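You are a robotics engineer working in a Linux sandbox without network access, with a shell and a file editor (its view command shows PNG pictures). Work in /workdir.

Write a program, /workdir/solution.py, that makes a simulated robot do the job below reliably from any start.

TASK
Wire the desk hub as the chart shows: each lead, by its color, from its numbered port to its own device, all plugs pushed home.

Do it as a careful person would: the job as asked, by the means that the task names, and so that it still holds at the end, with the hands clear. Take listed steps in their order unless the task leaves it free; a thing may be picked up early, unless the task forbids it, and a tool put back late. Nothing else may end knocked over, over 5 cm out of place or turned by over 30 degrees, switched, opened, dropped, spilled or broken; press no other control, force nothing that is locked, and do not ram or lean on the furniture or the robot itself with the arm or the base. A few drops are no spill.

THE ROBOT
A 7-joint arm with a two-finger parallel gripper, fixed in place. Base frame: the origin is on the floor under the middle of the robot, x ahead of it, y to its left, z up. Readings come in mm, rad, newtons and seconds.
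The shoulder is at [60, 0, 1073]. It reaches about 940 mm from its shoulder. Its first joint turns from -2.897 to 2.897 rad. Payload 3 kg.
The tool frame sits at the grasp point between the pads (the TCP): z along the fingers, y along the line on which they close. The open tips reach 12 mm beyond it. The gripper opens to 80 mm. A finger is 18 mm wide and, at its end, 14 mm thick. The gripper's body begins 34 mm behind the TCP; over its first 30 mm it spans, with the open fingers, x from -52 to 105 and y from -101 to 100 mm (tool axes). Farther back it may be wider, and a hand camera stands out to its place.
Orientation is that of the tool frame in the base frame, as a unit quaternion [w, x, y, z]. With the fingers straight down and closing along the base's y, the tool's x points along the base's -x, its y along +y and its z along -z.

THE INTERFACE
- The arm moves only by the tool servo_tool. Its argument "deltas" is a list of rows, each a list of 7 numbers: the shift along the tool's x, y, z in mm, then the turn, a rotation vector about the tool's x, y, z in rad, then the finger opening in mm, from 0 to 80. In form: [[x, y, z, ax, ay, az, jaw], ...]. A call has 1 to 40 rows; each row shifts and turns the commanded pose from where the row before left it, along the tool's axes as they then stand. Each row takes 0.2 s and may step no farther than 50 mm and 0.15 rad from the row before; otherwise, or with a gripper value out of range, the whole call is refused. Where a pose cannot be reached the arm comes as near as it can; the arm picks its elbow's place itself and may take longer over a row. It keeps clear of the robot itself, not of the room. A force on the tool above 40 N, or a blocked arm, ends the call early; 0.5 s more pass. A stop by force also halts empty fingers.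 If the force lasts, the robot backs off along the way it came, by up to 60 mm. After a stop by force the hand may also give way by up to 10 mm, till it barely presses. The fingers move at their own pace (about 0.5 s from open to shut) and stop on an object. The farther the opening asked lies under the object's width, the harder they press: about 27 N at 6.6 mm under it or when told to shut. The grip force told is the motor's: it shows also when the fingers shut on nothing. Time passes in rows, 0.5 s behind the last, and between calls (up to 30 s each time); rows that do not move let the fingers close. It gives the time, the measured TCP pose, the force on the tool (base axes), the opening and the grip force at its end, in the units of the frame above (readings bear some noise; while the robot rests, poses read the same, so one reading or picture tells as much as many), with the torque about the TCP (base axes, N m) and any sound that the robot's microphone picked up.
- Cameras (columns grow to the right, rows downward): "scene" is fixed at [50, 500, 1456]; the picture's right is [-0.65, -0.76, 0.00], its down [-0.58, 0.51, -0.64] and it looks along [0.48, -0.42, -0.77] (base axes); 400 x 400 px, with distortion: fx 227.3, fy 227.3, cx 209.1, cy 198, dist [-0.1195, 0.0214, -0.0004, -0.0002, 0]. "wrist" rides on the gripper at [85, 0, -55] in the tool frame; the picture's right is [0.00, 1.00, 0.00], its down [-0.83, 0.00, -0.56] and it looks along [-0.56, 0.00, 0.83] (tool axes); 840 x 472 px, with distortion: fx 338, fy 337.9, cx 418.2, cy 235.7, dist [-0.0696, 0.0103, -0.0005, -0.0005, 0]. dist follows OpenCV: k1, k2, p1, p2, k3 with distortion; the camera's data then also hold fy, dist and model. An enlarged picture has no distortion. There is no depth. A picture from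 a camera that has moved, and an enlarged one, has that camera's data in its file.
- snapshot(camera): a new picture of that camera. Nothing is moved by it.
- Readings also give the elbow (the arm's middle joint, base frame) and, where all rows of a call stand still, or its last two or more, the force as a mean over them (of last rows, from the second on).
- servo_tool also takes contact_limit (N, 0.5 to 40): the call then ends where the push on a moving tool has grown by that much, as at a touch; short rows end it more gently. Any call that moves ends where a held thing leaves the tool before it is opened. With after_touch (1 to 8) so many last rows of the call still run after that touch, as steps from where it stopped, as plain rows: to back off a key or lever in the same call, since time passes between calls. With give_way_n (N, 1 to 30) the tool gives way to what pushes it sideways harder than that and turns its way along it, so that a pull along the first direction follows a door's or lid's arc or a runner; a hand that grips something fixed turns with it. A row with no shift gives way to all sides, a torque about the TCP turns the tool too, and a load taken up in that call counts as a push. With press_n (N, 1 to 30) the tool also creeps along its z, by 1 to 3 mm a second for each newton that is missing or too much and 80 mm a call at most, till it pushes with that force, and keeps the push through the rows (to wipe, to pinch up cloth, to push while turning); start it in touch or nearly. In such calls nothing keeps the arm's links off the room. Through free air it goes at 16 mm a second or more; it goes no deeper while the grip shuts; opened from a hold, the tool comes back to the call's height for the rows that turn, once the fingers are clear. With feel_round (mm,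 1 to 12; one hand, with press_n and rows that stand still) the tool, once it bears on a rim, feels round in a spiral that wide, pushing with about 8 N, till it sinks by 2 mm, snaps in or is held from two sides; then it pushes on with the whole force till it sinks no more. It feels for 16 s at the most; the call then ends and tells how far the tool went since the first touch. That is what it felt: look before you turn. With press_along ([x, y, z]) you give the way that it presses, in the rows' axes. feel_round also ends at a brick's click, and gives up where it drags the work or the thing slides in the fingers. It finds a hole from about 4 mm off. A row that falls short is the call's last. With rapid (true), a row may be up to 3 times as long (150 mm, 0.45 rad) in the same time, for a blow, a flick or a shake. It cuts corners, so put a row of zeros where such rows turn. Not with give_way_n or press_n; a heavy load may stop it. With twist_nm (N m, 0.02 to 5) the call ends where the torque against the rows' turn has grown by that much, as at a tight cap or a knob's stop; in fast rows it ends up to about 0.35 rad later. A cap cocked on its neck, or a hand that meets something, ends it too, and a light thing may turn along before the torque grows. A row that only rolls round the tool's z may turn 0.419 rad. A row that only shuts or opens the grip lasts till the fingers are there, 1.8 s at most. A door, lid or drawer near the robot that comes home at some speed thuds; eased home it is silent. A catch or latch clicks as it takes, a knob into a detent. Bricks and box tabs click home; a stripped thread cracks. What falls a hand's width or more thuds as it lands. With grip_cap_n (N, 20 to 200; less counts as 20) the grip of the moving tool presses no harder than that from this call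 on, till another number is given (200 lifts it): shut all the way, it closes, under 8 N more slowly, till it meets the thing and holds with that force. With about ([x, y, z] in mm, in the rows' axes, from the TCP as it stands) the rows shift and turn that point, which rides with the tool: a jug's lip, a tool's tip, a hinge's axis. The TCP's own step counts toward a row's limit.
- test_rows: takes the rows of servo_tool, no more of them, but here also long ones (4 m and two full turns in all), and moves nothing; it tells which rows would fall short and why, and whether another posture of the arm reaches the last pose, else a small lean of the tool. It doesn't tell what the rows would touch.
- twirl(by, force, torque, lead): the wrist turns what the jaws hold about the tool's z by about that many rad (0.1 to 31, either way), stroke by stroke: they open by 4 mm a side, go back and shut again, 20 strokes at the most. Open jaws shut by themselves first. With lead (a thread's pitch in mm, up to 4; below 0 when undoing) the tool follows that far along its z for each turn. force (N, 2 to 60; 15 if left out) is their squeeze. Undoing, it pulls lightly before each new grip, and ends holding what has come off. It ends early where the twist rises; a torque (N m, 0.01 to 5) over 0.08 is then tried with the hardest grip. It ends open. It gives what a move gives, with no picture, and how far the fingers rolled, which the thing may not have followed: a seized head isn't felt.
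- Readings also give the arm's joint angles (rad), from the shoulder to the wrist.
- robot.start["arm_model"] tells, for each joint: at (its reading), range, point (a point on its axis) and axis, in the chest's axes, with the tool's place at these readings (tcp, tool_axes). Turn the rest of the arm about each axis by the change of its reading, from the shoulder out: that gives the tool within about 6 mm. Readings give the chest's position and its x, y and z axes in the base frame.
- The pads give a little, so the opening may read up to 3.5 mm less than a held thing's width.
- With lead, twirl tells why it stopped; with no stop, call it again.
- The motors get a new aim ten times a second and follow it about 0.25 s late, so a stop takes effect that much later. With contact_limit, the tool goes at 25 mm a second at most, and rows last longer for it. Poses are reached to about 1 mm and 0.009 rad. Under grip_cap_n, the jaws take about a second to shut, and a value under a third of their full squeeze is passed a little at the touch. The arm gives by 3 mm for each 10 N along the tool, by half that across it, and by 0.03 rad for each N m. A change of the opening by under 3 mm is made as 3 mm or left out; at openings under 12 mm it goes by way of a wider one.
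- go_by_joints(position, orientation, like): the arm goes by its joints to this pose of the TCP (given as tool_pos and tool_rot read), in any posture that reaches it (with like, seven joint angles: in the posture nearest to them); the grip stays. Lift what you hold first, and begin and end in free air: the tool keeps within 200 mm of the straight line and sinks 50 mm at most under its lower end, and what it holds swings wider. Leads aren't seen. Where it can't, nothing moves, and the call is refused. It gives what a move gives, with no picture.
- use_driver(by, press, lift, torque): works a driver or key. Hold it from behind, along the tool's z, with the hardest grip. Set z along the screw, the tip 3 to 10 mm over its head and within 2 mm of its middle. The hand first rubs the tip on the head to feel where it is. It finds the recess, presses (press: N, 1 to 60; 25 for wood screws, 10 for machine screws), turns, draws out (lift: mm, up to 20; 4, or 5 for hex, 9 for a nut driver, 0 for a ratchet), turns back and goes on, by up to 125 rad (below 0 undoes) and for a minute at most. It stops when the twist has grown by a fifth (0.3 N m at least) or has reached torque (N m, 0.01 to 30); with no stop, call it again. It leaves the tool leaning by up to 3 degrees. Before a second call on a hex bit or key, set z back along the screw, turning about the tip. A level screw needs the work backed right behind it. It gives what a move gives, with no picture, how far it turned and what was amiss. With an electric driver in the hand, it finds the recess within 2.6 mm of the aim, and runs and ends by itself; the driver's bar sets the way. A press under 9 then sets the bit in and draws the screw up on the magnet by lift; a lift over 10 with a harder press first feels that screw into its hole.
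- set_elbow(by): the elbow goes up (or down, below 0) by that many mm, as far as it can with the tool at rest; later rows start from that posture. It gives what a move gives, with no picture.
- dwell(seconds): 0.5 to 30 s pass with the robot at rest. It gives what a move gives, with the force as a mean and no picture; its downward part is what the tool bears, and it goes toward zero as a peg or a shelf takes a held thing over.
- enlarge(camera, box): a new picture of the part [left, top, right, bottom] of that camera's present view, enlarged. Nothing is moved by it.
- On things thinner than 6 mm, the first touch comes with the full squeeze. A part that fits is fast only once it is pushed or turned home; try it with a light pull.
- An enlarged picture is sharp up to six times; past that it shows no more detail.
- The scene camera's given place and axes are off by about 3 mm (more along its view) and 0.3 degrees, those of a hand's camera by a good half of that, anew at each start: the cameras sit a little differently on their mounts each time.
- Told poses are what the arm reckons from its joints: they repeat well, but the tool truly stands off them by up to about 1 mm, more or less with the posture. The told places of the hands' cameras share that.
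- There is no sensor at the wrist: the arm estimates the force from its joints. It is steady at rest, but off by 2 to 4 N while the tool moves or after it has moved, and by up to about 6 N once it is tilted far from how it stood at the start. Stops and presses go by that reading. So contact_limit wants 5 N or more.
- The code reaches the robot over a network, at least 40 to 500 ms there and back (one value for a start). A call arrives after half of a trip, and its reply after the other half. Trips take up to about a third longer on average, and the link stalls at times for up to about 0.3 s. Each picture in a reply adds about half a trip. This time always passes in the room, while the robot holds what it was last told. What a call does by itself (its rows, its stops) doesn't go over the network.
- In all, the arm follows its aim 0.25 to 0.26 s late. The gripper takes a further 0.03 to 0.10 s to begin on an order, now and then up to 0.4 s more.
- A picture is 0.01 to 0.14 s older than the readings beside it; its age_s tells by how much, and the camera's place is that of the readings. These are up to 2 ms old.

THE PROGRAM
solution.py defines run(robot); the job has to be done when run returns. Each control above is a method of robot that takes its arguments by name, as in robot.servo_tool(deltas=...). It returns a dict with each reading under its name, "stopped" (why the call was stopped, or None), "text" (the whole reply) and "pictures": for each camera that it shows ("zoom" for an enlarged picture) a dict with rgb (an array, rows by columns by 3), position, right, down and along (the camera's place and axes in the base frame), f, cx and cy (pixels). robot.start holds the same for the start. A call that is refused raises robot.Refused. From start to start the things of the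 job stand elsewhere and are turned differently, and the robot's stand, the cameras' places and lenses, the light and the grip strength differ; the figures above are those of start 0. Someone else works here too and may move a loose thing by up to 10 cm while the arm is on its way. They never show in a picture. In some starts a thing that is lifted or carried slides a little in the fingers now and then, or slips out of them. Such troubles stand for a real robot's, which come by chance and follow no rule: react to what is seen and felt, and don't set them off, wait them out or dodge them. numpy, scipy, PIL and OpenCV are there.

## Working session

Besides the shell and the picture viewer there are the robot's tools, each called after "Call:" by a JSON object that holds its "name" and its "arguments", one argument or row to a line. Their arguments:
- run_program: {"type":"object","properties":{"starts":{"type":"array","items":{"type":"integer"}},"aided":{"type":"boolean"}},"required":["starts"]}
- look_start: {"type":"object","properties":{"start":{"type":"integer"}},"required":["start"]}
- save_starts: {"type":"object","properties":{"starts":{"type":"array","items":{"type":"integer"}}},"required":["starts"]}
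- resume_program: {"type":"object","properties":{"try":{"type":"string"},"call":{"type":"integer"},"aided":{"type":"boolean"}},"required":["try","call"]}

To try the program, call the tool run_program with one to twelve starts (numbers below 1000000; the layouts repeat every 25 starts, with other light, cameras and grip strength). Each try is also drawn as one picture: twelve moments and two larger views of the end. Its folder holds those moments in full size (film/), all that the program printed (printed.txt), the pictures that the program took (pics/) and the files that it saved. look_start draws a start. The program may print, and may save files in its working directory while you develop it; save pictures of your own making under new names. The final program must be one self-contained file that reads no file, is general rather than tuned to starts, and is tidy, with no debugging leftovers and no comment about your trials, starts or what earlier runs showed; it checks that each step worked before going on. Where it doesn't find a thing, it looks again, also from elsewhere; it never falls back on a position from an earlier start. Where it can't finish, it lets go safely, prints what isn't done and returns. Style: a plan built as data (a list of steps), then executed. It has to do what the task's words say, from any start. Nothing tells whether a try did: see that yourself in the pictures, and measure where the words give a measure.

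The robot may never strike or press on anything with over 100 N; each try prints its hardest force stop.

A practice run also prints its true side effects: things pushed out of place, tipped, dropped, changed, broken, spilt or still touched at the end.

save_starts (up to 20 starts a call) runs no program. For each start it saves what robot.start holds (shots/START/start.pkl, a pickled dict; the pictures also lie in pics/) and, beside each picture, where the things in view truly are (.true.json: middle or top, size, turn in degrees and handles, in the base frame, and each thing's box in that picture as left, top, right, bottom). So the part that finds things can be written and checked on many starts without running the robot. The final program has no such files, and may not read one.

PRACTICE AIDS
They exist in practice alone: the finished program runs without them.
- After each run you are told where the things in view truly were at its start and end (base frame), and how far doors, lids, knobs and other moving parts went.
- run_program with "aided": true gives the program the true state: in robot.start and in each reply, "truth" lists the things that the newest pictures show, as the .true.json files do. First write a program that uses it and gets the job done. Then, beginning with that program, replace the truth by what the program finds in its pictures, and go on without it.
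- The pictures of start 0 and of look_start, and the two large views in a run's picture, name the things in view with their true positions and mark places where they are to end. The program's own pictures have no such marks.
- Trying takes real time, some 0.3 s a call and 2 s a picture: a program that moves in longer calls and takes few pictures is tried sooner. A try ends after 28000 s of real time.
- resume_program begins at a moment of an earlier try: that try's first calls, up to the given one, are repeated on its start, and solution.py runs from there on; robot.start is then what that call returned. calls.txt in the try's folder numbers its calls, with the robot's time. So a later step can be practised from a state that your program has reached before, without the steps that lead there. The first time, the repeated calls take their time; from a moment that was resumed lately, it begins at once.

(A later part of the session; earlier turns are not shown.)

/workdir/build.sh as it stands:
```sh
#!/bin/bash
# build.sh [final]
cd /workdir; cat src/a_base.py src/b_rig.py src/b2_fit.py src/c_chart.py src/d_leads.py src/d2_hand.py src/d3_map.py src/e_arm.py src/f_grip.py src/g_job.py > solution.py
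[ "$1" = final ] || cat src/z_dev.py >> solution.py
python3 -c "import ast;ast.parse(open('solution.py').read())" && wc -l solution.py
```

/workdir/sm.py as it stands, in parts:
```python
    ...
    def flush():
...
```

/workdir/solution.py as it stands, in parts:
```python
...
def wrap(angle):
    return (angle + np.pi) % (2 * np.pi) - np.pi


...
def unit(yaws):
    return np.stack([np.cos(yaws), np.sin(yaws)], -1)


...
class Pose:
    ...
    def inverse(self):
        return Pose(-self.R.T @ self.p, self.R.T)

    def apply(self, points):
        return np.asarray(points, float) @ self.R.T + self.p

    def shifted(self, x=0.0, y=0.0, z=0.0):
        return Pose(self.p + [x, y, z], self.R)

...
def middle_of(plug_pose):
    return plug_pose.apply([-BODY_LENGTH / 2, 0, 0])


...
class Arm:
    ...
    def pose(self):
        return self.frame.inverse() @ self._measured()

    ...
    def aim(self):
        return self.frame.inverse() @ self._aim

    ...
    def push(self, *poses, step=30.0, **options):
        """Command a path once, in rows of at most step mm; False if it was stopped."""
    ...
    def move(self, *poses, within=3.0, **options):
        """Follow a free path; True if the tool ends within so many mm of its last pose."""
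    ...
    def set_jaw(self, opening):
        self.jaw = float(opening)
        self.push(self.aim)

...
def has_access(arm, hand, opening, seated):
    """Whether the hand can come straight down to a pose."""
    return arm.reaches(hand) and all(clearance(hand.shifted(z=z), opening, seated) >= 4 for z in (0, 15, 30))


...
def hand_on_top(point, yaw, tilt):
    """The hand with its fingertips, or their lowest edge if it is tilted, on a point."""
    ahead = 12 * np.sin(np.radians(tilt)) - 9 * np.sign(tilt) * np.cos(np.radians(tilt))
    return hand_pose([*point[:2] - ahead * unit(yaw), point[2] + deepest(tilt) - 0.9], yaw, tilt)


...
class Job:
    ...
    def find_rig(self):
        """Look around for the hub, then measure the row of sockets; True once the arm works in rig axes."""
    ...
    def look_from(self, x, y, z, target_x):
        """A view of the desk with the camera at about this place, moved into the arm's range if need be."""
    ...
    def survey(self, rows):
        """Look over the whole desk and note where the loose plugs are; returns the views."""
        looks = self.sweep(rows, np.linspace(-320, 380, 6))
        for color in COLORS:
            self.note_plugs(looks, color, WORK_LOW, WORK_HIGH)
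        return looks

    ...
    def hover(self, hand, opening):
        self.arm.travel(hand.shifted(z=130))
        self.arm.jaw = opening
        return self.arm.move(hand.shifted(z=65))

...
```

View /workdir/view/a.png

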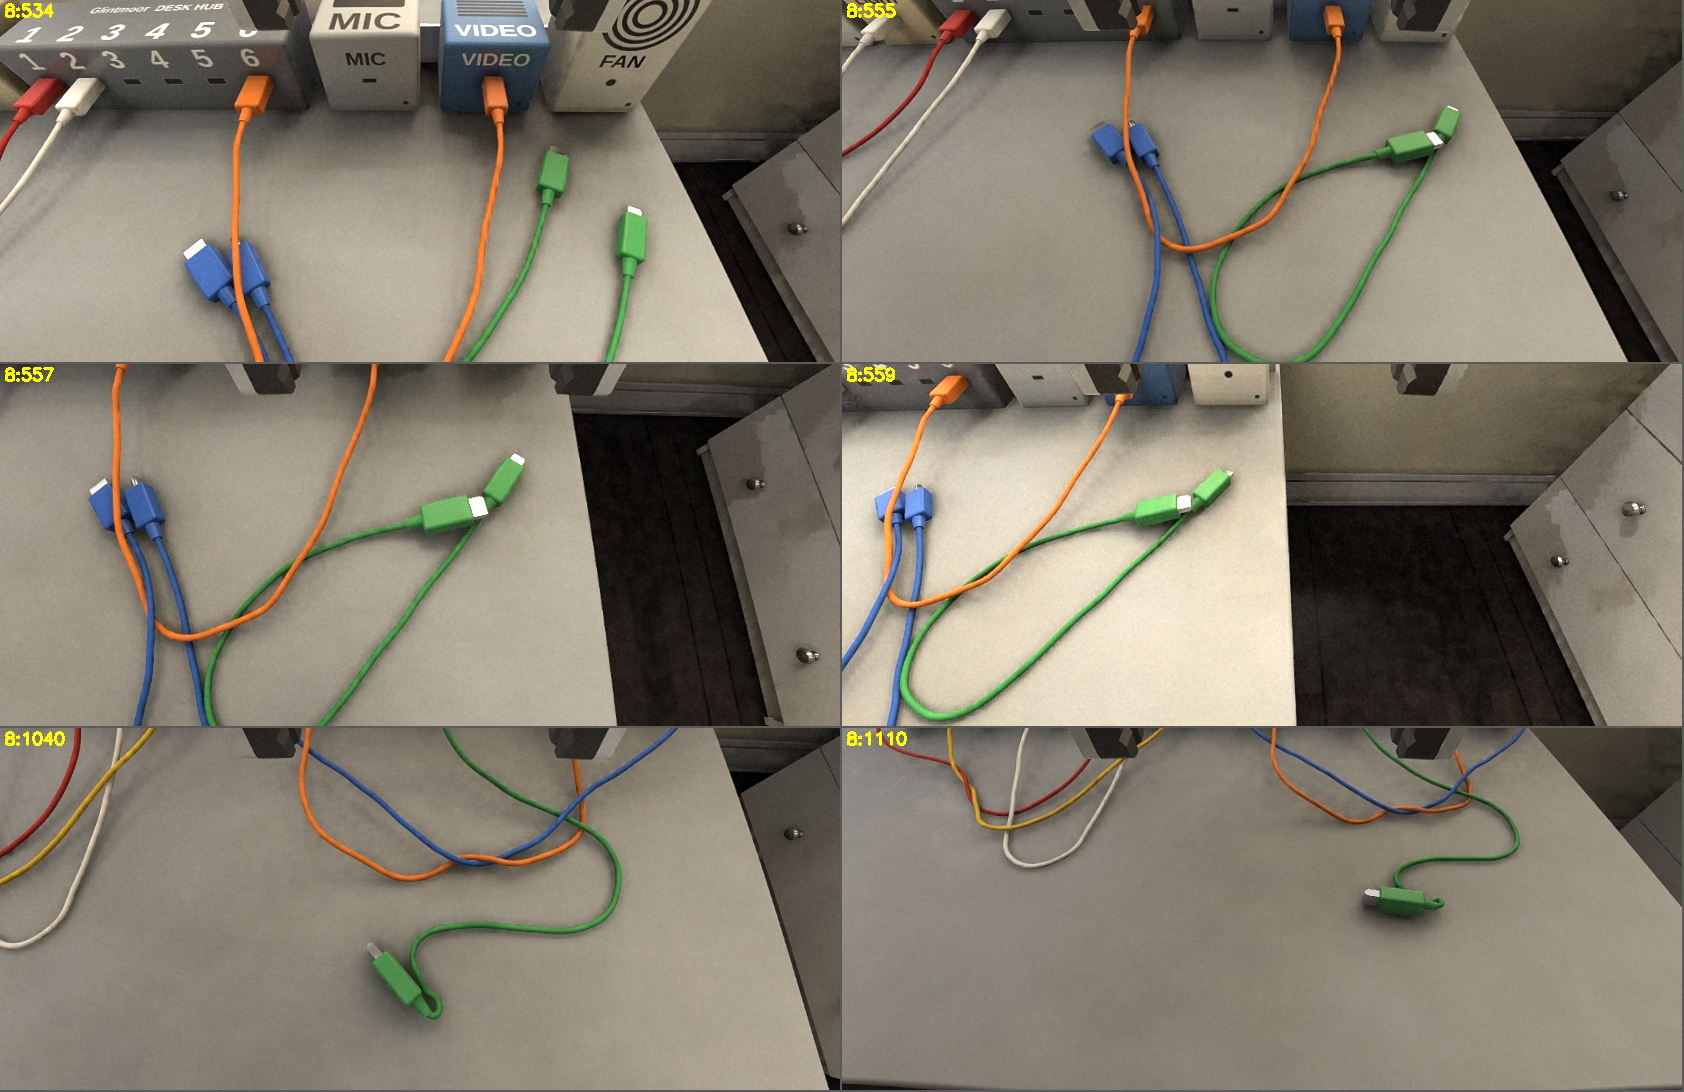

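```bash
cd /workdir && for r in 014 015 017; do for d in runs/${r}_start*; do s=${d##*start}; python3 sm.py $r $s | grep -E 'turn_over|ERR|NOTFOUND' | sed "s/^/$r:$s /" | cut -c1-170; done; done | grep -v '^017:8' | head -70; cat t16.py; cat t16b.py
```

```text
014:0 453 blue>FAN (-108,-233,4@-10 m.004) ERR[-16.8,-1.6,0.5,9.8] w2.9 x
014:0 477 blue>FAN (-174,-174,7@-90 m.005) ERR[58.,49.1,0.3,89.5] w2.6 x
014:0 501 blue>FAN (-154,-25,5@-102 m.004) ERR[195.1,73.1,0.8,102.4] w2.0 x
014:0 526 blue>FAN (-194,13,5@-57 m.004) ERR[242.7,-76.5,1.8,56.7] w13.2 feel OK
014:0 634 orange>VIDEO survey NOTFOUND true[ -17.2 -250.    34.9] x
014:0 665 orange>VIDEO survey NOTFOUND true[ -17.2 -250.    34.9] x
014:0 689 orange>VIDEO survey NOTFOUND true[ -17.2 -250.    34.9] x
014:0 713 orange>VIDEO survey NOTFOUND true[ -17.2 -250.    34.9] x
014:0 737 orange>VIDEO survey NOTFOUND true[ -17.2 -250.    34.9] x
014:0 761 orange>VIDEO survey NOTFOUND true[ -17.2 -250.    34.9] x
014:0 785 orange>VIDEO survey NOTFOUND true[ -17.2 -250.    34.9] x
014:0 809 orange>VIDEO survey NOTFOUND true[ -17.2 -250.    34.9] x
014:0 833 orange>VIDEO survey NOTFOUND true[ -17.2 -250.    34.9] x
014:0 857 orange>VIDEO survey NOTFOUND true[ -17.2 -250.    34.9] x
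014:0 881 orange>VIDEO survey NOTFOUND true[ -17.2 -250.    34.9] x
014:0 905 orange>VIDEO survey NOTFOUND true[ -17.2 -250.    34.9] x
014:11 214 green>port4 (-141,-236,5@-9 m.046) ERR[-22.3,17.3,-2.2,-16.0] w2.4 x
014:14 151 red>DRIVE (-157,23,6@154 m.074) ERR[-14.9,0.1,-0.8,-177.8] x
014:4 197 blue>port5 (-104,-132,5@20 m.004) ERR[-19.1,-1.5,-0.4,-14.7] w2.7 x
014:4 220 blue>port5 (-163,-122,6@43 m.005) ERR[18.1,-40.8,3.4,-38.4] w16.3 feel OK
014:4 298 green>MIC (-101,-345,5@-72 m.003) ERR[-15.9,-2.1,-0.2,-1.1] x
014:4 311 green>MIC (-101,-345,5@-72 m.002) ERR[-15.8,-2.1,-0.4,-0.6] x
014:4 323 green>MIC (-101,-345,5@-73 m.002) ERR[-15.8,-2.3,0.3,-0.5] x
014:4 335 green>MIC (-101,-345,5@-72 m.002) ERR[-15.8,-2.1,-0.1,-0.8] x
014:4 774 yellow>CARDS survey NOTFOUND true[-18.9 250.8  26.1] w3.0 POP#804 x
014:7 693 red>DRIVE (-3,342,13@6 m.072) ERR[-17.4,1.,10.,-6.7] w2.0 x
014:8 502 red>DRIVE survey NOTFOUND true[-17.8 335.8  35.7] w2.6 tug#540 POP#542 x
014:8 545 red>DRIVE survey NOTFOUND true[-19.2 333.   29.7] w2.2 x
015:0 450 blue>FAN (-109,-238,5@-36 m.004) ERR[-16.4,-3.,-0.6,35.9] b28t29y0 w13.2 OK
015:13 766 yellow>CARDS (-92,248,5@85 m.004) ERR[-17.,-0.2,-0.8,-179.5] x
015:13 784 yellow>CARDS (-92,248,6@85 m.004) ERR[-16.9,-0.5,-1.1,-179.5] x
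015:13 796 yellow>CARDS (-92,248,5@85 m.004) ERR[-16.8,-0.2,-0.7,-179.8] x
015:13 808 yellow>CARDS (-92,248,6@85 m.003) ERR[-16.9,-0.4,-1.,-179.7] x
015:13 829 yellow>CARDS (-92,248,5@85 m.004) ERR[-16.9,-0.1,-0.8,-179.9] x
015:13 842 yellow>CARDS (-92,248,5@85 m.004) ERR[-17.1,-0.4,-0.8,-179.8] x
015:13 854 yellow>CARDS (-92,248,5@85 m.004) ERR[-16.9,-0.2,-0.8,-179.9] x
015:13 866 yellow>CARDS (-92,248,6@85 m.003) ERR[-17.,-0.2,-0.8,180.0] x
015:14 408 blue>port5 survey NOTFOUND true[-155.7 -173.     4.8] w1.8 x
015:16 682 green>port4 survey NOTFOUND true[-137.3 -173.1    5.4] x
015:16 712 green>port4 survey NOTFOUND true[-137.3 -173.1    5.4] x
015:16 736 green>port4 survey NOTFOUND true[-137.3 -173.1    5.4] x
015:16 760 green>port4 survey NOTFOUND true[-137.3 -173.1    5.4] x
015:16 793 green>MIC survey NOTFOUND true[-142.3 -192.1    5.4] x
015:16 824 green>MIC survey NOTFOUND true[-142.3 -192.1    5.4] x
015:16 848 green>MIC survey NOTFOUND true[-142.3 -192.1    5.4] x
015:16 872 green>MIC survey NOTFOUND true[-142.3 -192.1    5.4] x
015:16 905 green>port4 survey NOTFOUND true[-137.3 -173.1    5.4] x
015:16 929 green>port4 survey NOTFOUND true[-137.3 -173.1    5.4] x
015:16 953 green>port4 survey NOTFOUND true[-137.3 -173.1    5.4] x
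015:16 977 green>port4 survey NOTFOUND true[-137.3 -173.1    5.4] x
015:16 1010 green>MIC survey NOTFOUND true[-142.3 -192.1    5.4] x
015:16 1034 green>MIC survey NOTFOUND true[-142.3 -192.1    5.4] x
015:16 1058 green>MIC survey NOTFOUND true[-142.3 -192.1    5.4] x
015:16 1082 green>MIC survey NOTFOUND true[-142.3 -192.1    5.4] x
015:16 1115 green>port4 survey NOTFOUND true[-137.3 -173.1    5.4] x
015:18 390 blue>port5 (-207,-95,6@48 m.003) ERR[25.3,-60.3,4.,-56.3] b20t20y0 w16.0 OK
015:4 223 blue>FAN~to(-105,-286) (-104,-288,5@-5 m.004) ERR[-19.7,87.6,7.2,10.1] OK
015:4 253 blue>port5~to(-90,-181) (-151,-149,5@29 m.004) ERR[29.8,-6.1,0.9,-24.2] b20t20y0 w16.3 lay_down x
015:4 405 blue>FAN (-103,-287,6@-3 m.004) ERR[-17.3,87.1,7.,7.9] b28t29y0 w13.3 OK
015:4 430 blue>port5 (-89,-177,5@25 m.004) ERR[-18.8,0.6,-0.3,-19.0] b20t20y0 w16.3 OK
015:8 643 blue>FAN survey NOTFOUND true[-139.6 -147.6    4.7] w2.9 x
017:11 365 blue>port5 (-89,-164,6@41 m.004) ERR[-20.1,0.9,-0.9,-58.0] b20t20y0 w16.0 OK
017:12 507 orange>port6 (-77,132,10@70 m.019) ERR[-14.2,-0.,0.3,7.0] b17t29y-26 CROWD11 w16.4 H[3,0.1,1.0,p6,e0.26] OK
017:2 391 orange>port6 (-105,26,5@72 m.004) ERR[-16.,0.3,-0.6,179.6] b20t9y0 w16.2 H[-2,0.3,1.4,p-4,e0.68] OK
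# t16.py tag RUN.. : rerun find_plugs on logged locate triples; compare with truth
from dev import *
import re,random
from multiprocessing import Pool
def cases(runs):
    out=[]
    for run in runs:
      for d in sorted(glob.glob(f'runs/{run}_start*')):
        L=open(d+'/log.txt').read(); seen=set()
        for m in re.finditer(r'note_plugs \[\[v(\d+) v(\d+) v(\d+)\] (\w+)\] -> (.*)',L):
            hard='{}' in m[5] or any(float(x)>.015 for x in re.findall(r' m(\d\.\d+)',m[5]))
            key=(m[4],re.sub(r'\.\d+|w\S+|roll\S+|pitch\S+','',m[5]))
            if key in seen: continue
            seen.add(key); out.append((d[5:],[int(m[i]) for i in (1,2,3)],m[4],hard))
    random.seed(1); return [c for c in out if c[3] or random.random()<.1]
def one(c):
    r,ns,col,hard=c; es=[entry(r,n)[1] for n in ns]; fr=Pose(*es[0]['frame']); T={}
    for e in es:
        for t in e['truth'] or []:
            if t['name'].startswith(col) and t['name'].endswith('plug'): T[t['name'].split()[1]]=t
    T={k:(fr.inverse().apply(t['centre']),np.radians(t['yaw']+90)-fr.yaw) for k,t in T.items()}
    T={k:v for k,v in T.items() if v[0][2]<24}
    if not T: return None
    looks=[LeadView(view_of(r,n)) for n in ns]; cam=looks[1].view.pose.p; place=np.array([cam[0]+30,cam[1],0])
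    T={k:v for k,v in T.items() if np.linalg.norm(v[0][:2]-place[:2])<150}
    if not T: return None
    pl=find_plugs(looks,col,[PLUG_WIDTHS[k] for k in T],*desk_round(place,180))[:len(T)]; res=[]
    for k,(c0,yaw) in T.items():
        best=None
        for p in pl:
            q=p.pose.inverse().apply(c0)-[-16,0,0]; dy=np.degrees(wrap(2*(yaw-p.pose.yaw))/2)
            if best is None or np.linalg.norm(q[:2])<best[0]: best=(np.linalg.norm(q[:2]),abs(q[1]),abs(dy),p.width-PLUG_WIDTHS[k],p.misfit)
        res.append((r,ns[0],col,k,best))
    false=sum(all(np.linalg.norm(middle_of(p.pose)[:2]-v[0][:2])>9 for v in T.values()) for p in pl)
    return res,false
if __name__=='__main__':
    C=cases(sys.argv[2:]); R=[x for x in Pool(2).map(one,C,4) if x]; pickle.dump(R,open(f'/tmp/t16_{sys.argv[1]}.pkl','wb'))
    A=[x for r,_ in R for x in r]; good=[x for x in A if x[4] and x[4][0]<5 and x[4][1]<2.5 and x[4][2]<8]; near=[x for x in A if x[4] and x[4][0]<10]
    print(len(C),'plugs',len(A),'good',len(good),'near',len(near),'false',sum(f for _,f in R),'width ok',sum(abs(x[4][3])<1.5 for x in near))
import pickle,sys
for t in sys.argv[1:]:
    for r,f in pickle.load(open(f'/tmp/t16_{t}.pkl','rb')):
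        for x in r:
            if not(x[4] and x[4][0]<5 and x[4][1]<2.5 and x[4][2]<8) or f: print(t,x[:4],x[4] and [round(float(v),2) for v in x[4]],f)
```

```bash
cd /workdir && cat > exp8.py <<'EOF'
def run(robot):
    out=open('log.txt','w'); np.set_printoptions(precision=1,suppress=True)
    def P(*a): print(*a,file=out); out.flush()
    job=Job(robot); arm=job.arm; job.find_rig(); job.survey([-255])
    def truth(key):
        for t in robot.snapshot(camera='wrist')['truth']:
            if t['name']==f'{key[0]} {key[1]} plug': return arm.frame.inverse().apply(t['centre']),round(np.degrees(wrap(np.radians(t['yaw']+90)-arm.frame.yaw))),t['tilt']
    keys=[k for k in job.plugs if job.plugs[k].pose.p[0]<-40]
    rng=np.random.default_rng(int(abs(robot.start['tool_pos'][0])))
    for key in keys:
      m=middle_of(job.plugs[key].pose)
      for rep in range(2):
        job.look_from(m[0]-100,m[1],205,m[0]); a=truth(key)
        if a is None or abs(a[2]-90)>2 or a[0][2]>6.5: break
        dyaw,tilt,depth=rng.choice([0,0,80]),rng.choice([0,0,15]),rng.choice([1.5,2.5,3.5])
        ang=rng.choice([180,135,-135,90,-90]) if rep==0 else ang+180
        m=a[0]; yaw=np.radians(a[1]+dyaw*(-1 if a[1]>0 else 1)); shift=45*unit(np.radians(a[1]+ang))
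        hand=hand_on_top(np.r_[m[:2],11],yaw,tilt)
        if not has_access(arm,hand,0,()) or not has_access(arm,hand.shifted(*shift),0,()): P(key,'no access'); break
        job.hover(hand,0); arm.move(hand.shifted(z=8),within=1.2); f0=arm.force
        arm.push(hand.shifted(z=-3),step=1.5,contact_limit=6); dz=arm.pose.p[2]-hand.p[2]
        arm.push(arm.aim.shifted(z=arm.pose.p[2]-depth-arm.aim.p[2])); f1=arm.force-f0; p0=arm.pose.p
        arm.push(arm.aim.shifted(*shift),step=4,contact_limit=15); f2=arm.force-f0; went=arm.pose.p-p0; stop=(arm.reading['stopped'] or '')[:90]
        arm.move(arm.aim.shifted(z=30),step=10); arm.move(arm.aim.shifted(z=110)); arm.set_jaw(80)
        job.look_from(m[0]-120,m[1],205,m[0]); b=truth(key)
        if b is None: break
        P(key,'hand',dyaw,'tilt',tilt,'depth',depth,'dir',ang,'dz %.1f'%dz,f1,f2,'went',went,'share %.2f'%((b[0]-a[0])[:2]@went[:2]/(went[:2]@went[:2])),'turn',b[1]-a[1],'tilt',b[2],'z %.1f'%b[0][2],stop); m=b[0]
EOF
./build.sh final; cat exp8.py >> solution.py
```

```text
1639 solution.py
```

Call:
{"name": "run_program", "arguments": {
  "starts": [7,8,13],
  "aided": true
}}

```text
start 7: the program ran to its end; ended at 247 s after 158 calls; force stops 2, the hardest at 40 N; side effects: none; picture: runs/018_start7/film.png
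truly, at the start (base frame, mm): red lead middle [240.0, 510.0, 742.0]; red wide plug middle [290.0, 629.0, 745.0], turned 12.0 degrees; red small plug middle [231.0, 616.0, 745.0], turned 12.0 degrees; yellow lead middle [-29.0, 503.0, 742.0]; yellow wide plug middle [13.0, 620.0, 745.0], turned -5.0 degrees; yellow small plug middle [-47.0, 624.0, 745.0], turned -5.0 degrees; white lead middle [28.0, 427.0, 742.0]; white wide plug middle [123.0, 505.0, 745.0], turned -37.0 degrees; white small plug middle [75.0, 541.0, 745.0], turned -37.0 degrees; green lead middle [579.0, 451.0, 742.0]; green wide plug middle [552.0, 572.0, 745.0], turned -1.0 degrees; green small plug middle [612.0, 569.0, 745.0], turned -1.0 degrees; orange lead middle [282.0, 437.0, 742.0]; orange wide plug middle [291.0, 560.0, 745.0], turned -18.0 degrees; orange small plug middle [347.0, 540.0, 745.0], turned -18.0 degrees; blue lead middle [423.0, 511.0, 742.0]
truly, at the end (base frame, mm): red lead middle [240.0, 510.0, 742.0]; red wide plug middle [290.0, 629.0, 745.0], turned 12.0 degrees; red small plug middle [231.0, 616.0, 745.0], turned 12.0 degrees; yellow lead middle [-29.0, 503.0, 742.0]; yellow wide plug middle [13.0, 620.0, 745.0], turned -5.0 degrees; yellow small plug middle [-47.0, 624.0, 745.0], turned -5.0 degrees; white lead middle [25.0, 428.0, 742.0]; white wide plug middle [108.0, 508.0, 745.0], turned -26.0 degrees; white small plug middle [83.0, 541.0, 745.0], turned -39.0 degrees; green lead middle [579.0, 451.0, 742.0]; green wide plug middle [552.0, 572.0, 745.0], turned -1.0 degrees; green small plug middle [612.0, 569.0, 745.0], turned -1.0 degrees; orange lead middle [290.0, 438.0, 742.0]; orange wide plug middle [292.0, 556.0, 745.0], turned -16.0 degrees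; orange small plug middle [344.0, 550.0, 745.0], turned -9.0 degrees; blue lead middle [423.0, 511.0, 742.0]

start 8: the program ran to its end; ended at 174 s after 145 calls; force stops 0; side effects: none; picture: runs/018_start8/film.png
truly, at the start (base frame, mm): red lead middle [205.0, -377.0, 744.0]; red wide plug middle [250.0, -484.0, 745.0], turned -149.0 degrees; red small plug middle [301.0, -452.0, 745.0], turned -149.0 degrees; yellow lead middle [417.0, -214.0, 742.0]; yellow wide plug middle [455.0, -332.0, 745.0], turned -148.0 degrees; yellow small plug middle [505.0, -299.0, 745.0], turned -148.0 degrees; white lead middle [110.0, -354.0, 742.0]; white wide plug middle [212.0, -424.0, 745.0], turned -111.0 degrees; white small plug middle [233.0, -368.0, 745.0], turned -111.0 degrees; orange lead middle [161.0, -473.0, 742.0]; orange wide plug middle [252.0, -562.0, 745.0], turned -158.0 degrees; blue lead middle [56.0, -591.0, 744.0]; wiring chart middle [437.0, -672.0, 912.0], turned -129.0 degrees
truly, at the end (base frame, mm): red lead middle [228.0, -368.0, 744.0]; red wide plug middle [257.0, -490.0, 745.0], turned -157.0 degrees; red small plug middle [276.0, -457.0, 745.0], turned 178.0 degrees; yellow lead middle [417.0, -214.0, 742.0]; yellow wide plug middle [455.0, -332.0, 745.0], turned -148.0 degrees; yellow small plug middle [505.0, -299.0, 745.0], turned -148.0 degrees; white lead middle [117.0, -331.0, 742.0]; white wide plug middle [221.0, -386.0, 745.0], turned -98.0 degrees; white small plug middle [247.0, -329.0, 746.0], turned -108.0 degrees; green lead middle [3.0, -642.0, 742.0]; green wide plug middle [67.0, -747.0, 745.0], turned -162.0 degrees; green small plug middle [10.0, -764.0, 745.0], turned -162.0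 degrees; orange lead middle [161.0, -473.0, 742.0]; orange wide plug middle [252.0, -562.0, 745.0], turned -158.0 degrees; orange small plug middle [196.0, -583.0, 745.0], turned -158.0 degrees; blue lead middle [56.0, -591.0, 744.0]

start 13: the program ran to its end; ended at 229 s after 211 calls; force stops 2, the hardest at 1629 N; side effects: none; picture: runs/018_start13/film.png
truly, at the start (base frame, mm): red lead middle [293.0, -356.0, 745.0]; red wide plug middle [308.0, -476.0, 745.0], turned -160.0 degrees; red small plug middle [364.0, -454.0, 745.0], turned -160.0 degrees; yellow lead middle [449.0, -167.0, 742.0]; yellow wide plug middle [501.0, -279.0, 745.0], turned -141.0 degrees; yellow small plug middle [547.0, -241.0, 745.0], turned -141.0 degrees; white lead middle [251.0, -281.0, 742.0]; white wide plug middle [345.0, -363.0, 745.0], turned -117.0 degrees; white small plug middle [372.0, -309.0, 745.0], turned -117.0 degrees; green lead middle [-87.0, -558.0, 742.0]; green wide plug middle [10.0, -634.0, 745.0], turned -142.0 degrees; green small plug middle [-38.0, -670.0, 745.0], turned -142.0 degrees; orange lead middle [153.0, -371.0, 742.0]; orange wide plug middle [229.0, -468.0, 745.0], turned -156.0 degrees; orange small plug middle [174.0, -491.0, 745.0], turned -156.0 degrees; blue lead middle [52.0, -489.0, 742.0]
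truly, at the end (base frame, mm): red lead middle [284.0, -359.0, 744.0]; red wide plug middle [308.0, -476.0, 745.0], turned -160.0 degrees; red small plug middle [361.0, -453.0, 745.0], turned -149.0 degrees; yellow lead middle [449.0, -167.0, 742.0]; yellow wide plug middle [501.0, -279.0, 745.0], turned -141.0 degrees; yellow small plug middle [547.0, -241.0, 745.0], turned -141.0 degrees; white lead middle [241.0, -284.0, 742.0]; white wide plug middle [346.0, -361.0, 745.0], turned -117.0 degrees; white small plug middle [342.0, -325.0, 745.0], turned -130.0 degrees; green lead middle [-63.0, -595.0, 742.0]; green wide plug middle [20.0, -641.0, 745.0], turned -154.0 degrees; green small plug middle [6.0, -720.0, 745.0], turned -144.0 degrees; orange lead middle [150.0, -375.0, 742.0]; orange wide plug middle [224.0, -470.0, 745.0], turned -157.0 degrees; orange small plug middle [175.0, -495.0, 745.0], turned -160.0 degrees; blue lead middle [52.0, -489.0, 742.0]
```

```bash
cd /workdir; for r in runs/018*; do echo == $r; cut -c1-260 $r/log.txt; done; grep -n -i -E 'limit at|passed' runs/018_start13/calls.txt | cut -c1-300 | head; head -5 runs/018_start13/calls.txt | cut -c1-300
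```

```text
== runs/018_start13
('orange', 'small') hand 80 tilt 15 depth 2.5 dir -90 dz -0.1 [-1.1  1.5 10.5] [0.2 3.  8.6] went [-15.9 -41.7   0. ] share 0.90 turn -5 tilt 90 z 4.6 
('orange', 'small') hand 80 tilt 0 depth 3.5 dir 90 dz 0.1 [-1.4 -0.1  7.9] [ 0.4 -6.   8.8] went [19.4 38.1 -0.2] share 0.93 turn 1 tilt 90 z 4.6 
('orange', 'wide') hand 80 tilt 15 depth 2.5 dir -90 dz -0.3 [-2.9  2.3 13.2] [-1.9  1.2  4.1] went [-1.6 -4.7 -0.1] share 1.09 turn -1 tilt 90 z 4.6 stopped in row 4: the force on the tool changed by as much as was asked; the commanded pos
('orange', 'wide') no access
('green', 'wide') hand 0 tilt 0 depth 1.5 dir -90 dz -0.2 [-1.4  1.1  4.1] [-0.   5.1  6.1] went [ -5.2 -43.7   0. ] share 0.74 turn -9 tilt 90 z 4.6 
('green', 'wide') hand 0 tilt 0 depth 2.5 dir 90 dz -0.2 [-1.9  2.2  5.9] [-2.7 -4.2  5.2] went [12.2 41.7  0.2] share 0.79 turn 4 tilt 90 z 4.6 
('green', 'small') hand 0 tilt 15 depth 2.5 dir 90 dz -0.1 [ 0.9 -0.8  3.7] [-0.7 -1.8  8.6] went [ 5.  43.6 -0.1] share 0.77 turn 8 tilt 90 z 4.6 
('green', 'small') hand 80 tilt 15 depth 1.5 dir 270 dz 89.9 [-1.2 -2.1 -0.3] [ 0.6 -1.6 -1.4] went [  0.4 -45.1   1.4] share 0.76 turn -10 tilt 90 z 4.6 
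('white', 'small') hand 0 tilt 0 depth 3.5 dir -135 dz -0.1 [-0.4 -0.4  9.7] [3.7 5.8 8.9] went [-18.6 -39.1  -0.3] share 0.80 turn -12 tilt 90 z 4.6 
('white', 'small') hand 0 tilt 15 depth 3.5 dir 45 dz -0.2 [0.5 1.1 3.8] [-0.5  0.6 -0.7] went [-0.4  0.1  0.3] share -1.00 turn -1 tilt 90 z 4.6 stopped in row 2: the force on the tool changed by as much as was asked; the commanded pos
('white', 'wide') hand 0 tilt 0 depth 2.5 dir -135 dz -0.0 [-2.7 -0.1  6.3] [-1.1  0.8 -0.2] went [-3.3 -8.6  0.3] share 0.54 turn -1 tilt 90 z 4.6 stopped in row 5: the force on the tool passed its limit at 60 N (the readings are from af
('white', 'wide') hand 0 tilt 15 depth 3.5 dir 45 dz -0.1 [-2.5 -0.4  9.6] [-0.1 -1.  -2.9] went [3.  6.8 0. ] share 1.03 turn 1 tilt 90 z 4.6 stopped in row 4: the force on the tool changed by as much as was asked; the commanded pos
== runs/018_start7
('orange', 'wide') hand 0 tilt 0 depth 2.5 dir 180 dz 0.8 [-2.8  0.8  7.4] [4.  0.2 5.7] went [-40.7  13.2   0.2] share 0.89 turn -2 tilt 90 z 5.3 
('orange', 'wide') hand 0 tilt 0 depth 1.5 dir 360 dz 0.8 [-0.1  1.8  1.5] [-2.4  3.8  6.5] went [ 40.6 -14.8  -0.2] share 0.81 turn 3 tilt 90 z 5.3 
('orange', 'small') hand 0 tilt 15 depth 2.5 dir 90 dz 1.0 [-1.3  0.5  3. ] [-0.8 -1.2  3.9] went [13.7 41.9 -0.3] share 0.87 turn 11 tilt 90 z 5.3 
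('orange', 'small') hand 0 tilt 0 depth 1.5 dir 270 dz 0.8 [1.5 0.1 4.7] [1.8 2.9 4.5] went [ -5.5 -42.9   0. ] share 0.77 turn -2 tilt 90 z 5.3 
('green', 'wide') no access
('green', 'small') no access
('white', 'small') hand 0 tilt 15 depth 2.5 dir -90 dz 1.1 [-5.7 -2.3 12.5] [1.6 2.4 4.5] went [-25.9 -34.   -0.3] share 0.94 turn -6 tilt 90 z 5.3 
('white', 'small') hand 0 tilt 0 depth 1.5 dir 90 dz 0.9 [1.2 0.3 3.4] [-0.8 -1.6  4.7] went [30.6 32.5  0.1] share 0.76 turn 2 tilt 90 z 5.3 
('white', 'wide') hand 80 tilt 0 depth 2.5 dir 135 dz 1.1 [-2.1 -0.6  4.7] [ 0.5 -5.2  7.3] went [-4.2 44.3 -0.1] share 0.85 turn 13 tilt 90 z 5.3 
('white', 'wide') hand 0 tilt 0 depth 3.5 dir 315 dz 1.0 [-2.7  0.4  7.6] [-0.7  0.3  0.2] went [  7.1 -17.6   0.1] share 0.99 turn 0 tilt 90 z 5.3 stopped in row 7: the force on the tool changed by as much as was asked; the commanded pos
== runs/018_start8
('red', 'wide') hand 0 tilt 0 depth 1.5 dir 135 dz -0.1 [-0.7  0.8  3.4] [-0.3 -2.5  5.3] went [-22.1  38.4   0. ] share 0.79 turn 17 tilt 90 z 4.7 
('red', 'wide') hand 0 tilt 0 depth 1.5 dir 315 dz 0.1 [-0.4  1.1  2. ] [-1.3  2.3  5.4] went [ 34.9 -29.2  -0.1] share 0.77 turn -8 tilt 90 z 4.7 
('red', 'small') hand 0 tilt 15 depth 2.5 dir -90 dz 0.1 [-3.5  1.6  7.4] [2.7 4.1 5. ] went [-10.  -42.2  -0.3] share 0.83 turn -20 tilt 90 z 4.7 
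('red', 'small') no access
('green', 'small') no access
('white', 'wide') hand 0 tilt 0 depth 2.5 dir -90 dz 0.0 [-2.5  0.8  8.5] [-2.7  0.7  3.7] went [ 4.6 -6.6 -0.1] share 0.90 turn -2 tilt 90 z 4.7 stopped in row 4: the force on the tool changed by as much as was asked; the commanded pos
('white', 'wide') hand 0 tilt 0 depth 3.5 dir 90 dz -0.1 [-4.1  2.5 10. ] [ 1.2 -3.9  8.4] went [-20.7  36.   -0.2] share 0.75 turn 6 tilt 90 z 4.7 
('white', 'small') hand 80 tilt 15 depth 1.5 dir -90 dz -0.1 [1.3 1.3 2.4] [ 0.9 -0.2  4.1] went [ 0.4 -1.9  0. ] share 2.12 turn 1 tilt 90 z 4.7 stopped in row 3: the force on the tool changed by as much as was asked; the commanded pos
('white', 'small') hand 0 tilt 15 depth 1.5 dir 90 dz 0.2 [ 1.2 -0.4  3.6] [ 0.2 -0.5  4.5] went [-16.9  40.4  -0.1] share 0.87 turn 5 tilt 90 z 5.7 
1 1.6 s go_by_joints
2 3.0 s go_by_joints
3 3.1 s snapshot
4 4.3 s go_by_joints
5 6.6 s go_by_joints
```

```bash
cd /workdir && ls runs/018_start13 runs/018_start13/film; sed -n 100,165p runs/018_start13/calls.txt | cut -c1-300 | tr '\n' ';'; grep -c . runs/018_start13/printed.txt
```

```text
runs/018_start13:
calls.txt
film
film.png
log.txt
pics
printed.txt
solution.py

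runs/018_start13/film:
00_0s.png
01_19s.png
02_39s.png
03_58s.png
04_77s.png
05_93s.png
06_104s.png
07_123s.png
08_146s.png
09_173s.png
10_204s.png
11_229s.png
100 112.6 s servo_tool;101 113.5 s servo_tool;102 114.3 s servo_tool;103 116.6 s servo_tool;104 117.3 s servo_tool;105 120.3 s servo_tool;106 121.6 s servo_tool;107 123.0 s servo_tool;108 124.1 s servo_tool;109 125.5 s go_by_joints;110 125.5 s snapshot;111 125.6 s snapshot;112 126.8 s go_by_joints;113 126.8 s snapshot;114 126.9 s snapshot;115 128.2 s go_by_joints;116 129.3 s servo_tool;117 130.3 s servo_tool;118 132.5 s servo_tool;119 133.3 s servo_tool;120 136.2 s servo_tool;121 137.6 s servo_tool;122 138.9 s servo_tool;123 140.0 s servo_tool;124 141.1 s go_by_joints;125 141.1 s snapshot;126 141.2 s snapshot;127 142.2 s go_by_joints;128 142.3 s snapshot;129 142.3 s snapshot;130 144.1 s go_by_joints;131 145.9 s go_by_joints;132 147.0 s servo_tool;133 148.0 s servo_tool;134 150.2 s servo_tool;135 150.9 s servo_tool;136 153.8 s servo_tool;137 155.2 s servo_tool;138 156.5 s servo_tool;139 158.1 s servo_tool;140 159.9 s go_by_joints;141 161.7 s go_by_joints;142 161.7 s snapshot;143 161.8 s snapshot;144 163.9 s go_by_joints;145 164.0 s snapshot;146 164.1 s snapshot;147 165.8 s go_by_joints;148 165.9 s snapshot;149 165.9 s snapshot;150 168.1 s go_by_joints;151 169.5 s go_by_joints;152 169.6 s snapshot;153 169.6 s snapshot;154 171.6 s go_by_joints;155 172.7 s servo_tool;156 173.6 s servo_tool;157 174.4 s servo_tool;158 176.7 s servo_tool;159 177.4 s servo_tool;160 180.4 s servo_tool;161 181.7 s servo_tool;162 183.1 s servo_tool;163 184.2 s servo_tool;164 185.5 s go_by_joints;165 185.5 s snapshot;0
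```

View /workdir/runs/018_start13/film.png

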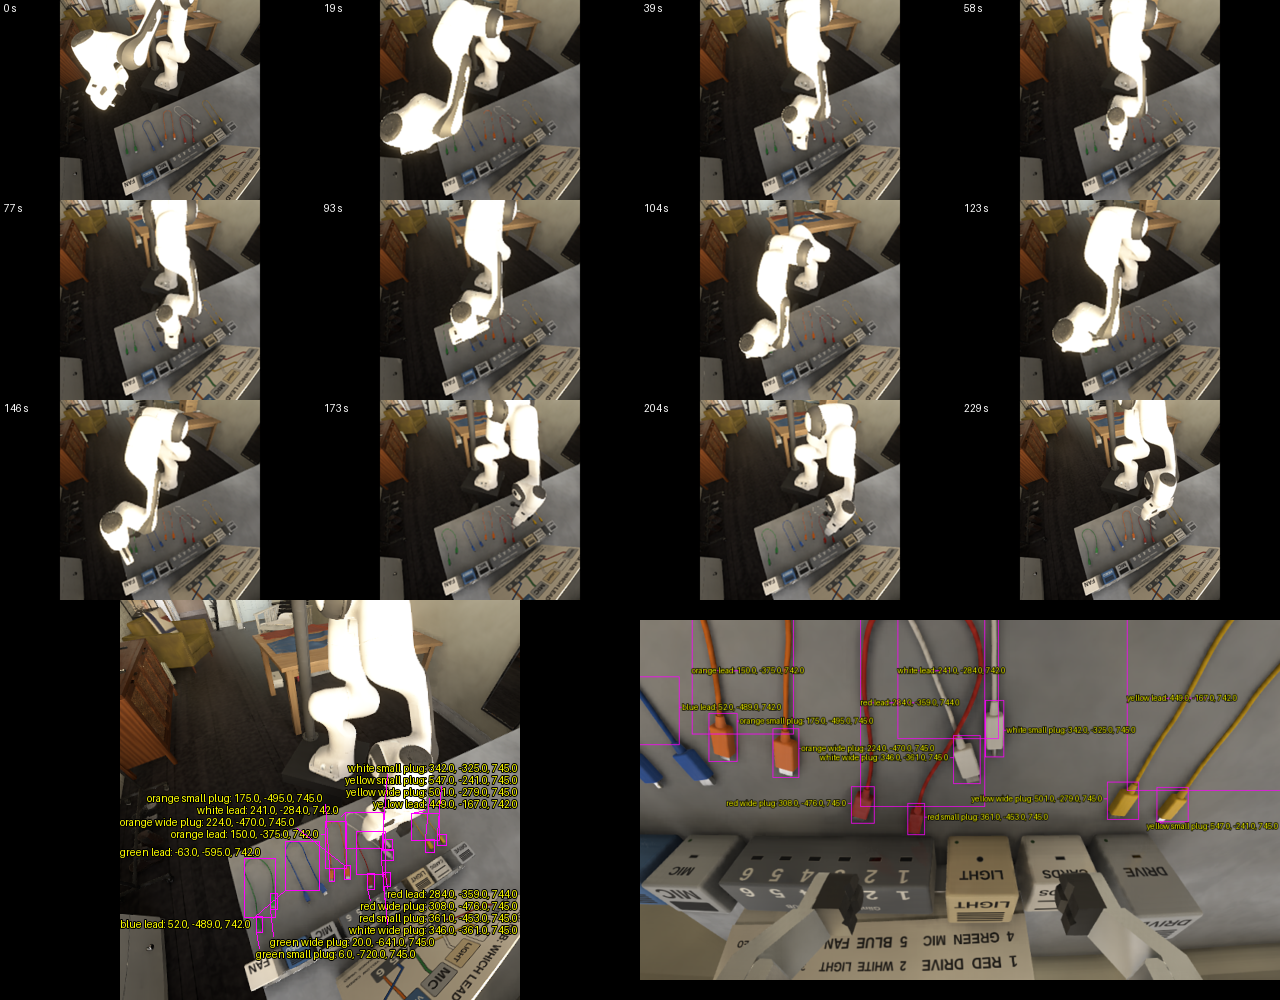

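```bash
cd /workdir && cat > exp8b.py <<'EOF'
_run8=run
def run(robot):
    o=open('calls_log.txt','w'); n=[0]
    class Px:
        def __getattr__(s,name):
            f=getattr(robot,name)
            if name in('start','Refused'): return f
            def call(**kw):
                try: r=f(**kw)
                except robot.Refused as e: print('REFUSED',name,e,file=o); raise
                n[0]+=1
                if 'tool_pos' in r: print(n[0],r['clock'],name,r['tool_pos'],r['force'],r['joint angles'],(r['stopped'] or ''),{k:v for k,v in kw.items() if k!='deltas'},file=o); o.flush()
                return r
            return call
    _run8(Px())
EOF
./build.sh final; cat exp8.py exp8b.py >> solution.py
```

```text
1639 solution.py
```

Call:
{"name": "run_program", "arguments": {
  "starts": [13],
  "aided": true
}}

```text
start 13: the program ran to its end; ended at 244 s after 223 calls; force stops 0; side effects: none; picture: runs/019_start13/film.png
truly, at the start (base frame, mm): red lead middle [293.0, -356.0, 745.0]; red wide plug middle [308.0, -476.0, 745.0], turned -160.0 degrees; red small plug middle [364.0, -454.0, 745.0], turned -160.0 degrees; yellow lead middle [449.0, -167.0, 742.0]; yellow wide plug middle [501.0, -279.0, 745.0], turned -141.0 degrees; yellow small plug middle [547.0, -241.0, 745.0], turned -141.0 degrees; white lead middle [251.0, -281.0, 742.0]; white wide plug middle [345.0, -363.0, 745.0], turned -117.0 degrees; white small plug middle [372.0, -309.0, 745.0], turned -117.0 degrees; green lead middle [-87.0, -558.0, 742.0]; green wide plug middle [10.0, -634.0, 745.0], turned -142.0 degrees; green small plug middle [-38.0, -670.0, 745.0], turned -142.0 degrees; orange lead middle [153.0, -371.0, 742.0]; orange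 wide plug middle [229.0, -468.0, 745.0], turned -156.0 degrees; orange small plug middle [174.0, -491.0, 745.0], turned -156.0 degrees; blue lead middle [52.0, -489.0, 742.0]
truly, at the end (base frame, mm): red lead middle [277.0, -362.0, 744.0]; red wide plug middle [308.0, -476.0, 745.0], turned -157.0 degrees; red small plug middle [362.0, -452.0, 745.0], turned -139.0 degrees; yellow lead middle [449.0, -167.0, 742.0]; yellow wide plug middle [501.0, -279.0, 745.0], turned -141.0 degrees; yellow small plug middle [547.0, -241.0, 745.0], turned -141.0 degrees; white lead middle [255.0, -285.0, 742.0]; white wide plug middle [350.0, -369.0, 745.0], turned -120.0 degrees; white small plug middle [367.0, -321.0, 745.0], turned -126.0 degrees; green lead middle [-79.0, -557.0, 742.0]; green wide plug middle [18.0, -635.0, 745.0], turned -145.0 degrees; green small plug middle [-23.0, -662.0, 745.0], turned -136.0 degrees; orange lead middle [155.0, -377.0, 742.0]; orange wide plug middle [229.0, -475.0, 745.0], turned -161.0 degrees; orange small plug middle [167.0, -500.0, 745.0], turned -163.0 degrees; blue lead middle [52.0, -489.0, 742.0]
```

```bash
cd /workdir && cut -c1-200 runs/019_start13/log.txt; ls runs/018_start13/pics | tail -70 | grep png | tr '\n' ' '; cat > solution.py <<'EOF'
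def run(robot):
    r=robot.start
    print({k:r[k] for k in r if k not in('pictures','truth','arm_model')})
    robot.snapshot(camera='scene'); robot.snapshot(camera='wrist')
EOF
```

```text
('orange', 'small') hand 80 tilt 15 depth 2.5 dir -90 dz -0.2 [-0.1  3.7  6.2] [1.6 0.5 1.5] went [-17.3 -42.2  -2.9] share 0.54 turn -9 tilt 90 z 4.6 
('orange', 'small') hand 80 tilt 0 depth 3.5 dir 90 dz -0.2 [-2.1  0.1  6.7] [ 0.1 -1.3  2. ] went [ 8.6 13.   0.3] share 0.97 turn 2 tilt 90 z 4.6 stopped in row 6: the force on the tool changed by a
('orange', 'wide') hand 80 tilt 15 depth 2.5 dir -90 dz -0.1 [-2.9  0.4  6.2] [0.6 2.3 6.6] went [-16.  -41.2   0.1] share 0.88 turn -6 tilt 90 z 4.6 
('orange', 'wide') hand 80 tilt 0 depth 1.5 dir 90 dz -0.2 [-1.3  0.2  4.2] [-4.1 -3.4  6.5] went [20.8 39.8  0. ] share 0.81 turn 1 tilt 90 z 4.6 
('green', 'wide') hand 0 tilt 0 depth 1.5 dir -90 dz -0.2 [-0.4  0.7  3.5] [1.5 3.3 7.7] went [ -5.6 -44.1  -0.3] share 0.75 turn -7 tilt 90 z 4.6 
('green', 'wide') hand 0 tilt 0 depth 2.5 dir 90 dz -0.1 [-1.3  1.1  4.8] [-2.8 -3.3  8.2] went [10.2 42.1 -0.1] share 0.91 turn 4 tilt 90 z 4.6 
('green', 'small') hand 0 tilt 15 depth 2.5 dir 90 dz -0.1 [-0.8  1.6  7.7] [ 1.7 -3.3  6.9] went [ 4.6 42.2 -0.3] share 0.92 turn 7 tilt 90 z 4.6 
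('green', 'small') hand 80 tilt 15 depth 1.5 dir 270 dz -0.2 [-1.2 -0.9  3.9] [-0.3 -2.3 -3.2] went [ -1.1 -44.8  -2.4] share 0.41 turn -1 tilt 90 z 4.6 
('white', 'small') hand 0 tilt 0 depth 3.5 dir -135 dz -0.2 [-3.5 -0.  12.3] [1.  4.1 9.3] went [-18.3 -38.4   0.1] share 0.84 turn -11 tilt 90 z 4.6 
('white', 'small') hand 0 tilt 15 depth 3.5 dir 45 dz -0.1 [-1.1  3.   8. ] [ 0.2  1.6 -1.2] went [19.7 23.3  0.4] share 0.92 turn 2 tilt 90 z 4.6 stopped in row 10: the force on the tool changed by a
('white', 'wide') hand 0 tilt 0 depth 2.5 dir -135 dz -0.3 [-2.4 -0.   9. ] [1.8 0.6 6.3] went [-15.5 -33.    0.1] share 0.81 turn -3 tilt 90 z 4.6 stopped in row 12: the force on the tool changed by 
('white', 'wide') hand 0 tilt 15 depth 3.5 dir 45 dz -0.1 [-0.8  1.8 11.6] [-0.1 -1.1 -0.7] went [19.4 32.   0.4] share 0.87 turn 0 tilt 90 z 4.6 stopped in row 12: the force on the tool changed by as
098_wrist.png 111_wrist.png 112_wrist.png 115_wrist.png 116_wrist.png 130_wrist.png 131_wrist.png 133_wrist.png 134_wrist.png 147_wrist.png 148_wrist.png 150_wrist.png 151_wrist.png 166_wrist.png 167_wrist.png 170_wrist.png 171_wrist.png 173_wrist.png 174_wrist.png 177_wrist.png 178_wrist.png 192_wrist.png 193_wrist.png 195_wrist.png 196_wrist.png 208_wrist.png 209_wrist.png 211_wrist.png 212_wrist.png 224_wrist.png 225_wrist.png 227_wrist.png 228_wrist.png 241_wrist.png 242_wrist.png 
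```

Call:
{"name": "resume_program", "arguments": {
  "try": "018_start13",
  "call": 134
}}

```text
start 13: the program ran to its end; ended at 150 s after 2 calls; force stops 1, the hardest at 1629 N; side effects: none; picture: runs/020_start13/film.png
truly, at the start (base frame, mm): red lead middle [293.0, -356.0, 745.0]; red wide plug middle [308.0, -476.0, 745.0], turned -160.0 degrees; red small plug middle [364.0, -454.0, 745.0], turned -160.0 degrees; yellow lead middle [449.0, -167.0, 742.0]; yellow wide plug middle [501.0, -279.0, 745.0], turned -141.0 degrees; yellow small plug middle [547.0, -241.0, 745.0], turned -141.0 degrees; white lead middle [251.0, -281.0, 742.0]; white wide plug middle [345.0, -363.0, 745.0], turned -117.0 degrees; white small plug middle [372.0, -309.0, 745.0], turned -117.0 degrees; green lead middle [-87.0, -558.0, 742.0]; green wide plug middle [10.0, -634.0, 745.0], turned -142.0 degrees; green small plug middle [-38.0, -670.0, 745.0], turned -142.0 degrees; orange lead middle [153.0, -371.0, 742.0]; orange wide plug middle [229.0, -468.0, 745.0], turned -156.0 degrees; orange small plug middle [174.0, -491.0, 745.0], turned -156.0 degrees; blue lead middle [52.0, -489.0, 742.0]
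truly, at the end (base frame, mm): red lead middle [293.0, -356.0, 745.0]; red wide plug middle [308.0, -476.0, 745.0], turned -160.0 degrees; red small plug middle [364.0, -454.0, 745.0], turned -160.0 degrees; yellow lead middle [449.0, -167.0, 742.0]; yellow wide plug middle [501.0, -279.0, 745.0], turned -141.0 degrees; yellow small plug middle [547.0, -241.0, 745.0], turned -141.0 degrees; white lead middle [251.0, -281.0, 742.0]; white wide plug middle [345.0, -363.0, 745.0], turned -117.0 degrees; white small plug middle [372.0, -309.0, 745.0], turned -117.0 degrees; green lead middle [-63.0, -595.0, 742.0]; green wide plug middle [20.0, -641.0, 745.0], turned -154.0 degrees; green small plug middle [6.0, -720.0, 745.0], turned -144.0 degrees; orange lead middle [150.0, -375.0, 742.0]; orange wide plug middle [224.0, -470.0, 745.0], turned -157.0 degrees; orange small plug middle [175.0, -495.0, 745.0], turned -160.0 degrees; blue wide plug middle [160.0, -548.0, 745.0], turned -129.0 degrees
{'stopped': 'stopped in row 8: the force on the tool passed its limit at 1629 N (the readings are from after the stop); the commanded pose is now the measured one', 'text': "clock: 150.2\ntool_pos: [10.0, -696.9, 854.9]\ntool_rot: [0.191, 0.843, 0.485, -0.133]\nforce: [-2.4, -2.9, -4.4]\nwrist_torque: [0.01, -0.24, 0.3]\nwidth: 0.0\ngripper_force: 0.0\njoint angles: [-1.628, 0.623, -0.014, 1.958, -0.009, 0.091, 0.468]\nelbow: [44.1, -250.8, 1281.9]\njoints allow a turn about the tool's z of: [2.443, -4.887]\nchest position: [-0.2, -1.2, 1073.0]\nchest axes: [[1.0, -0.0001, 0.0001], [0.0001, 1.0, 0.0011], [-0.0001, -0.0011, 1.0]]\nstops so far: 1, the hardest at 1629 N\nstopped in row 8: the force on the tool passed its limit at 1629 N (the readings are from after the stop);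 the commanded pose is now the measured one", 'clock': 150.2, 'tool_pos': [10.0, -696.9, 854.9], 'tool_rot': [0.191, 0.843, 0.485, -0.133], 'force': [-2.4, -2.9, -4.4], 'wrist_torque': [0.01, -0.24, 0.3], 'width': 0.0, 'gripper_force': 0.0, 'joint angles': [-1.628, 0.623, -0.014, 1.958, -0.009, 0.091, 0.468], 'elbow': [44.1, -250.8, 1281.9], "joints allow a turn about the tool's z of": [2.443, -4.887], 'chest position': [-0.2, -1.2, 1073.0], 'chest axes': [[1.0, -0.0001, 0.0001], [0.0001, 1.0, 0.0011], [-0.0001, -0.0011, 1.0]], 'stops so far': '1, the hardest at 1629 N', 'stopped in row 8': 'the force on the tool passed its limit at 1629 N (the readings are from after the stop); the commanded pose is now the measured one'}
```

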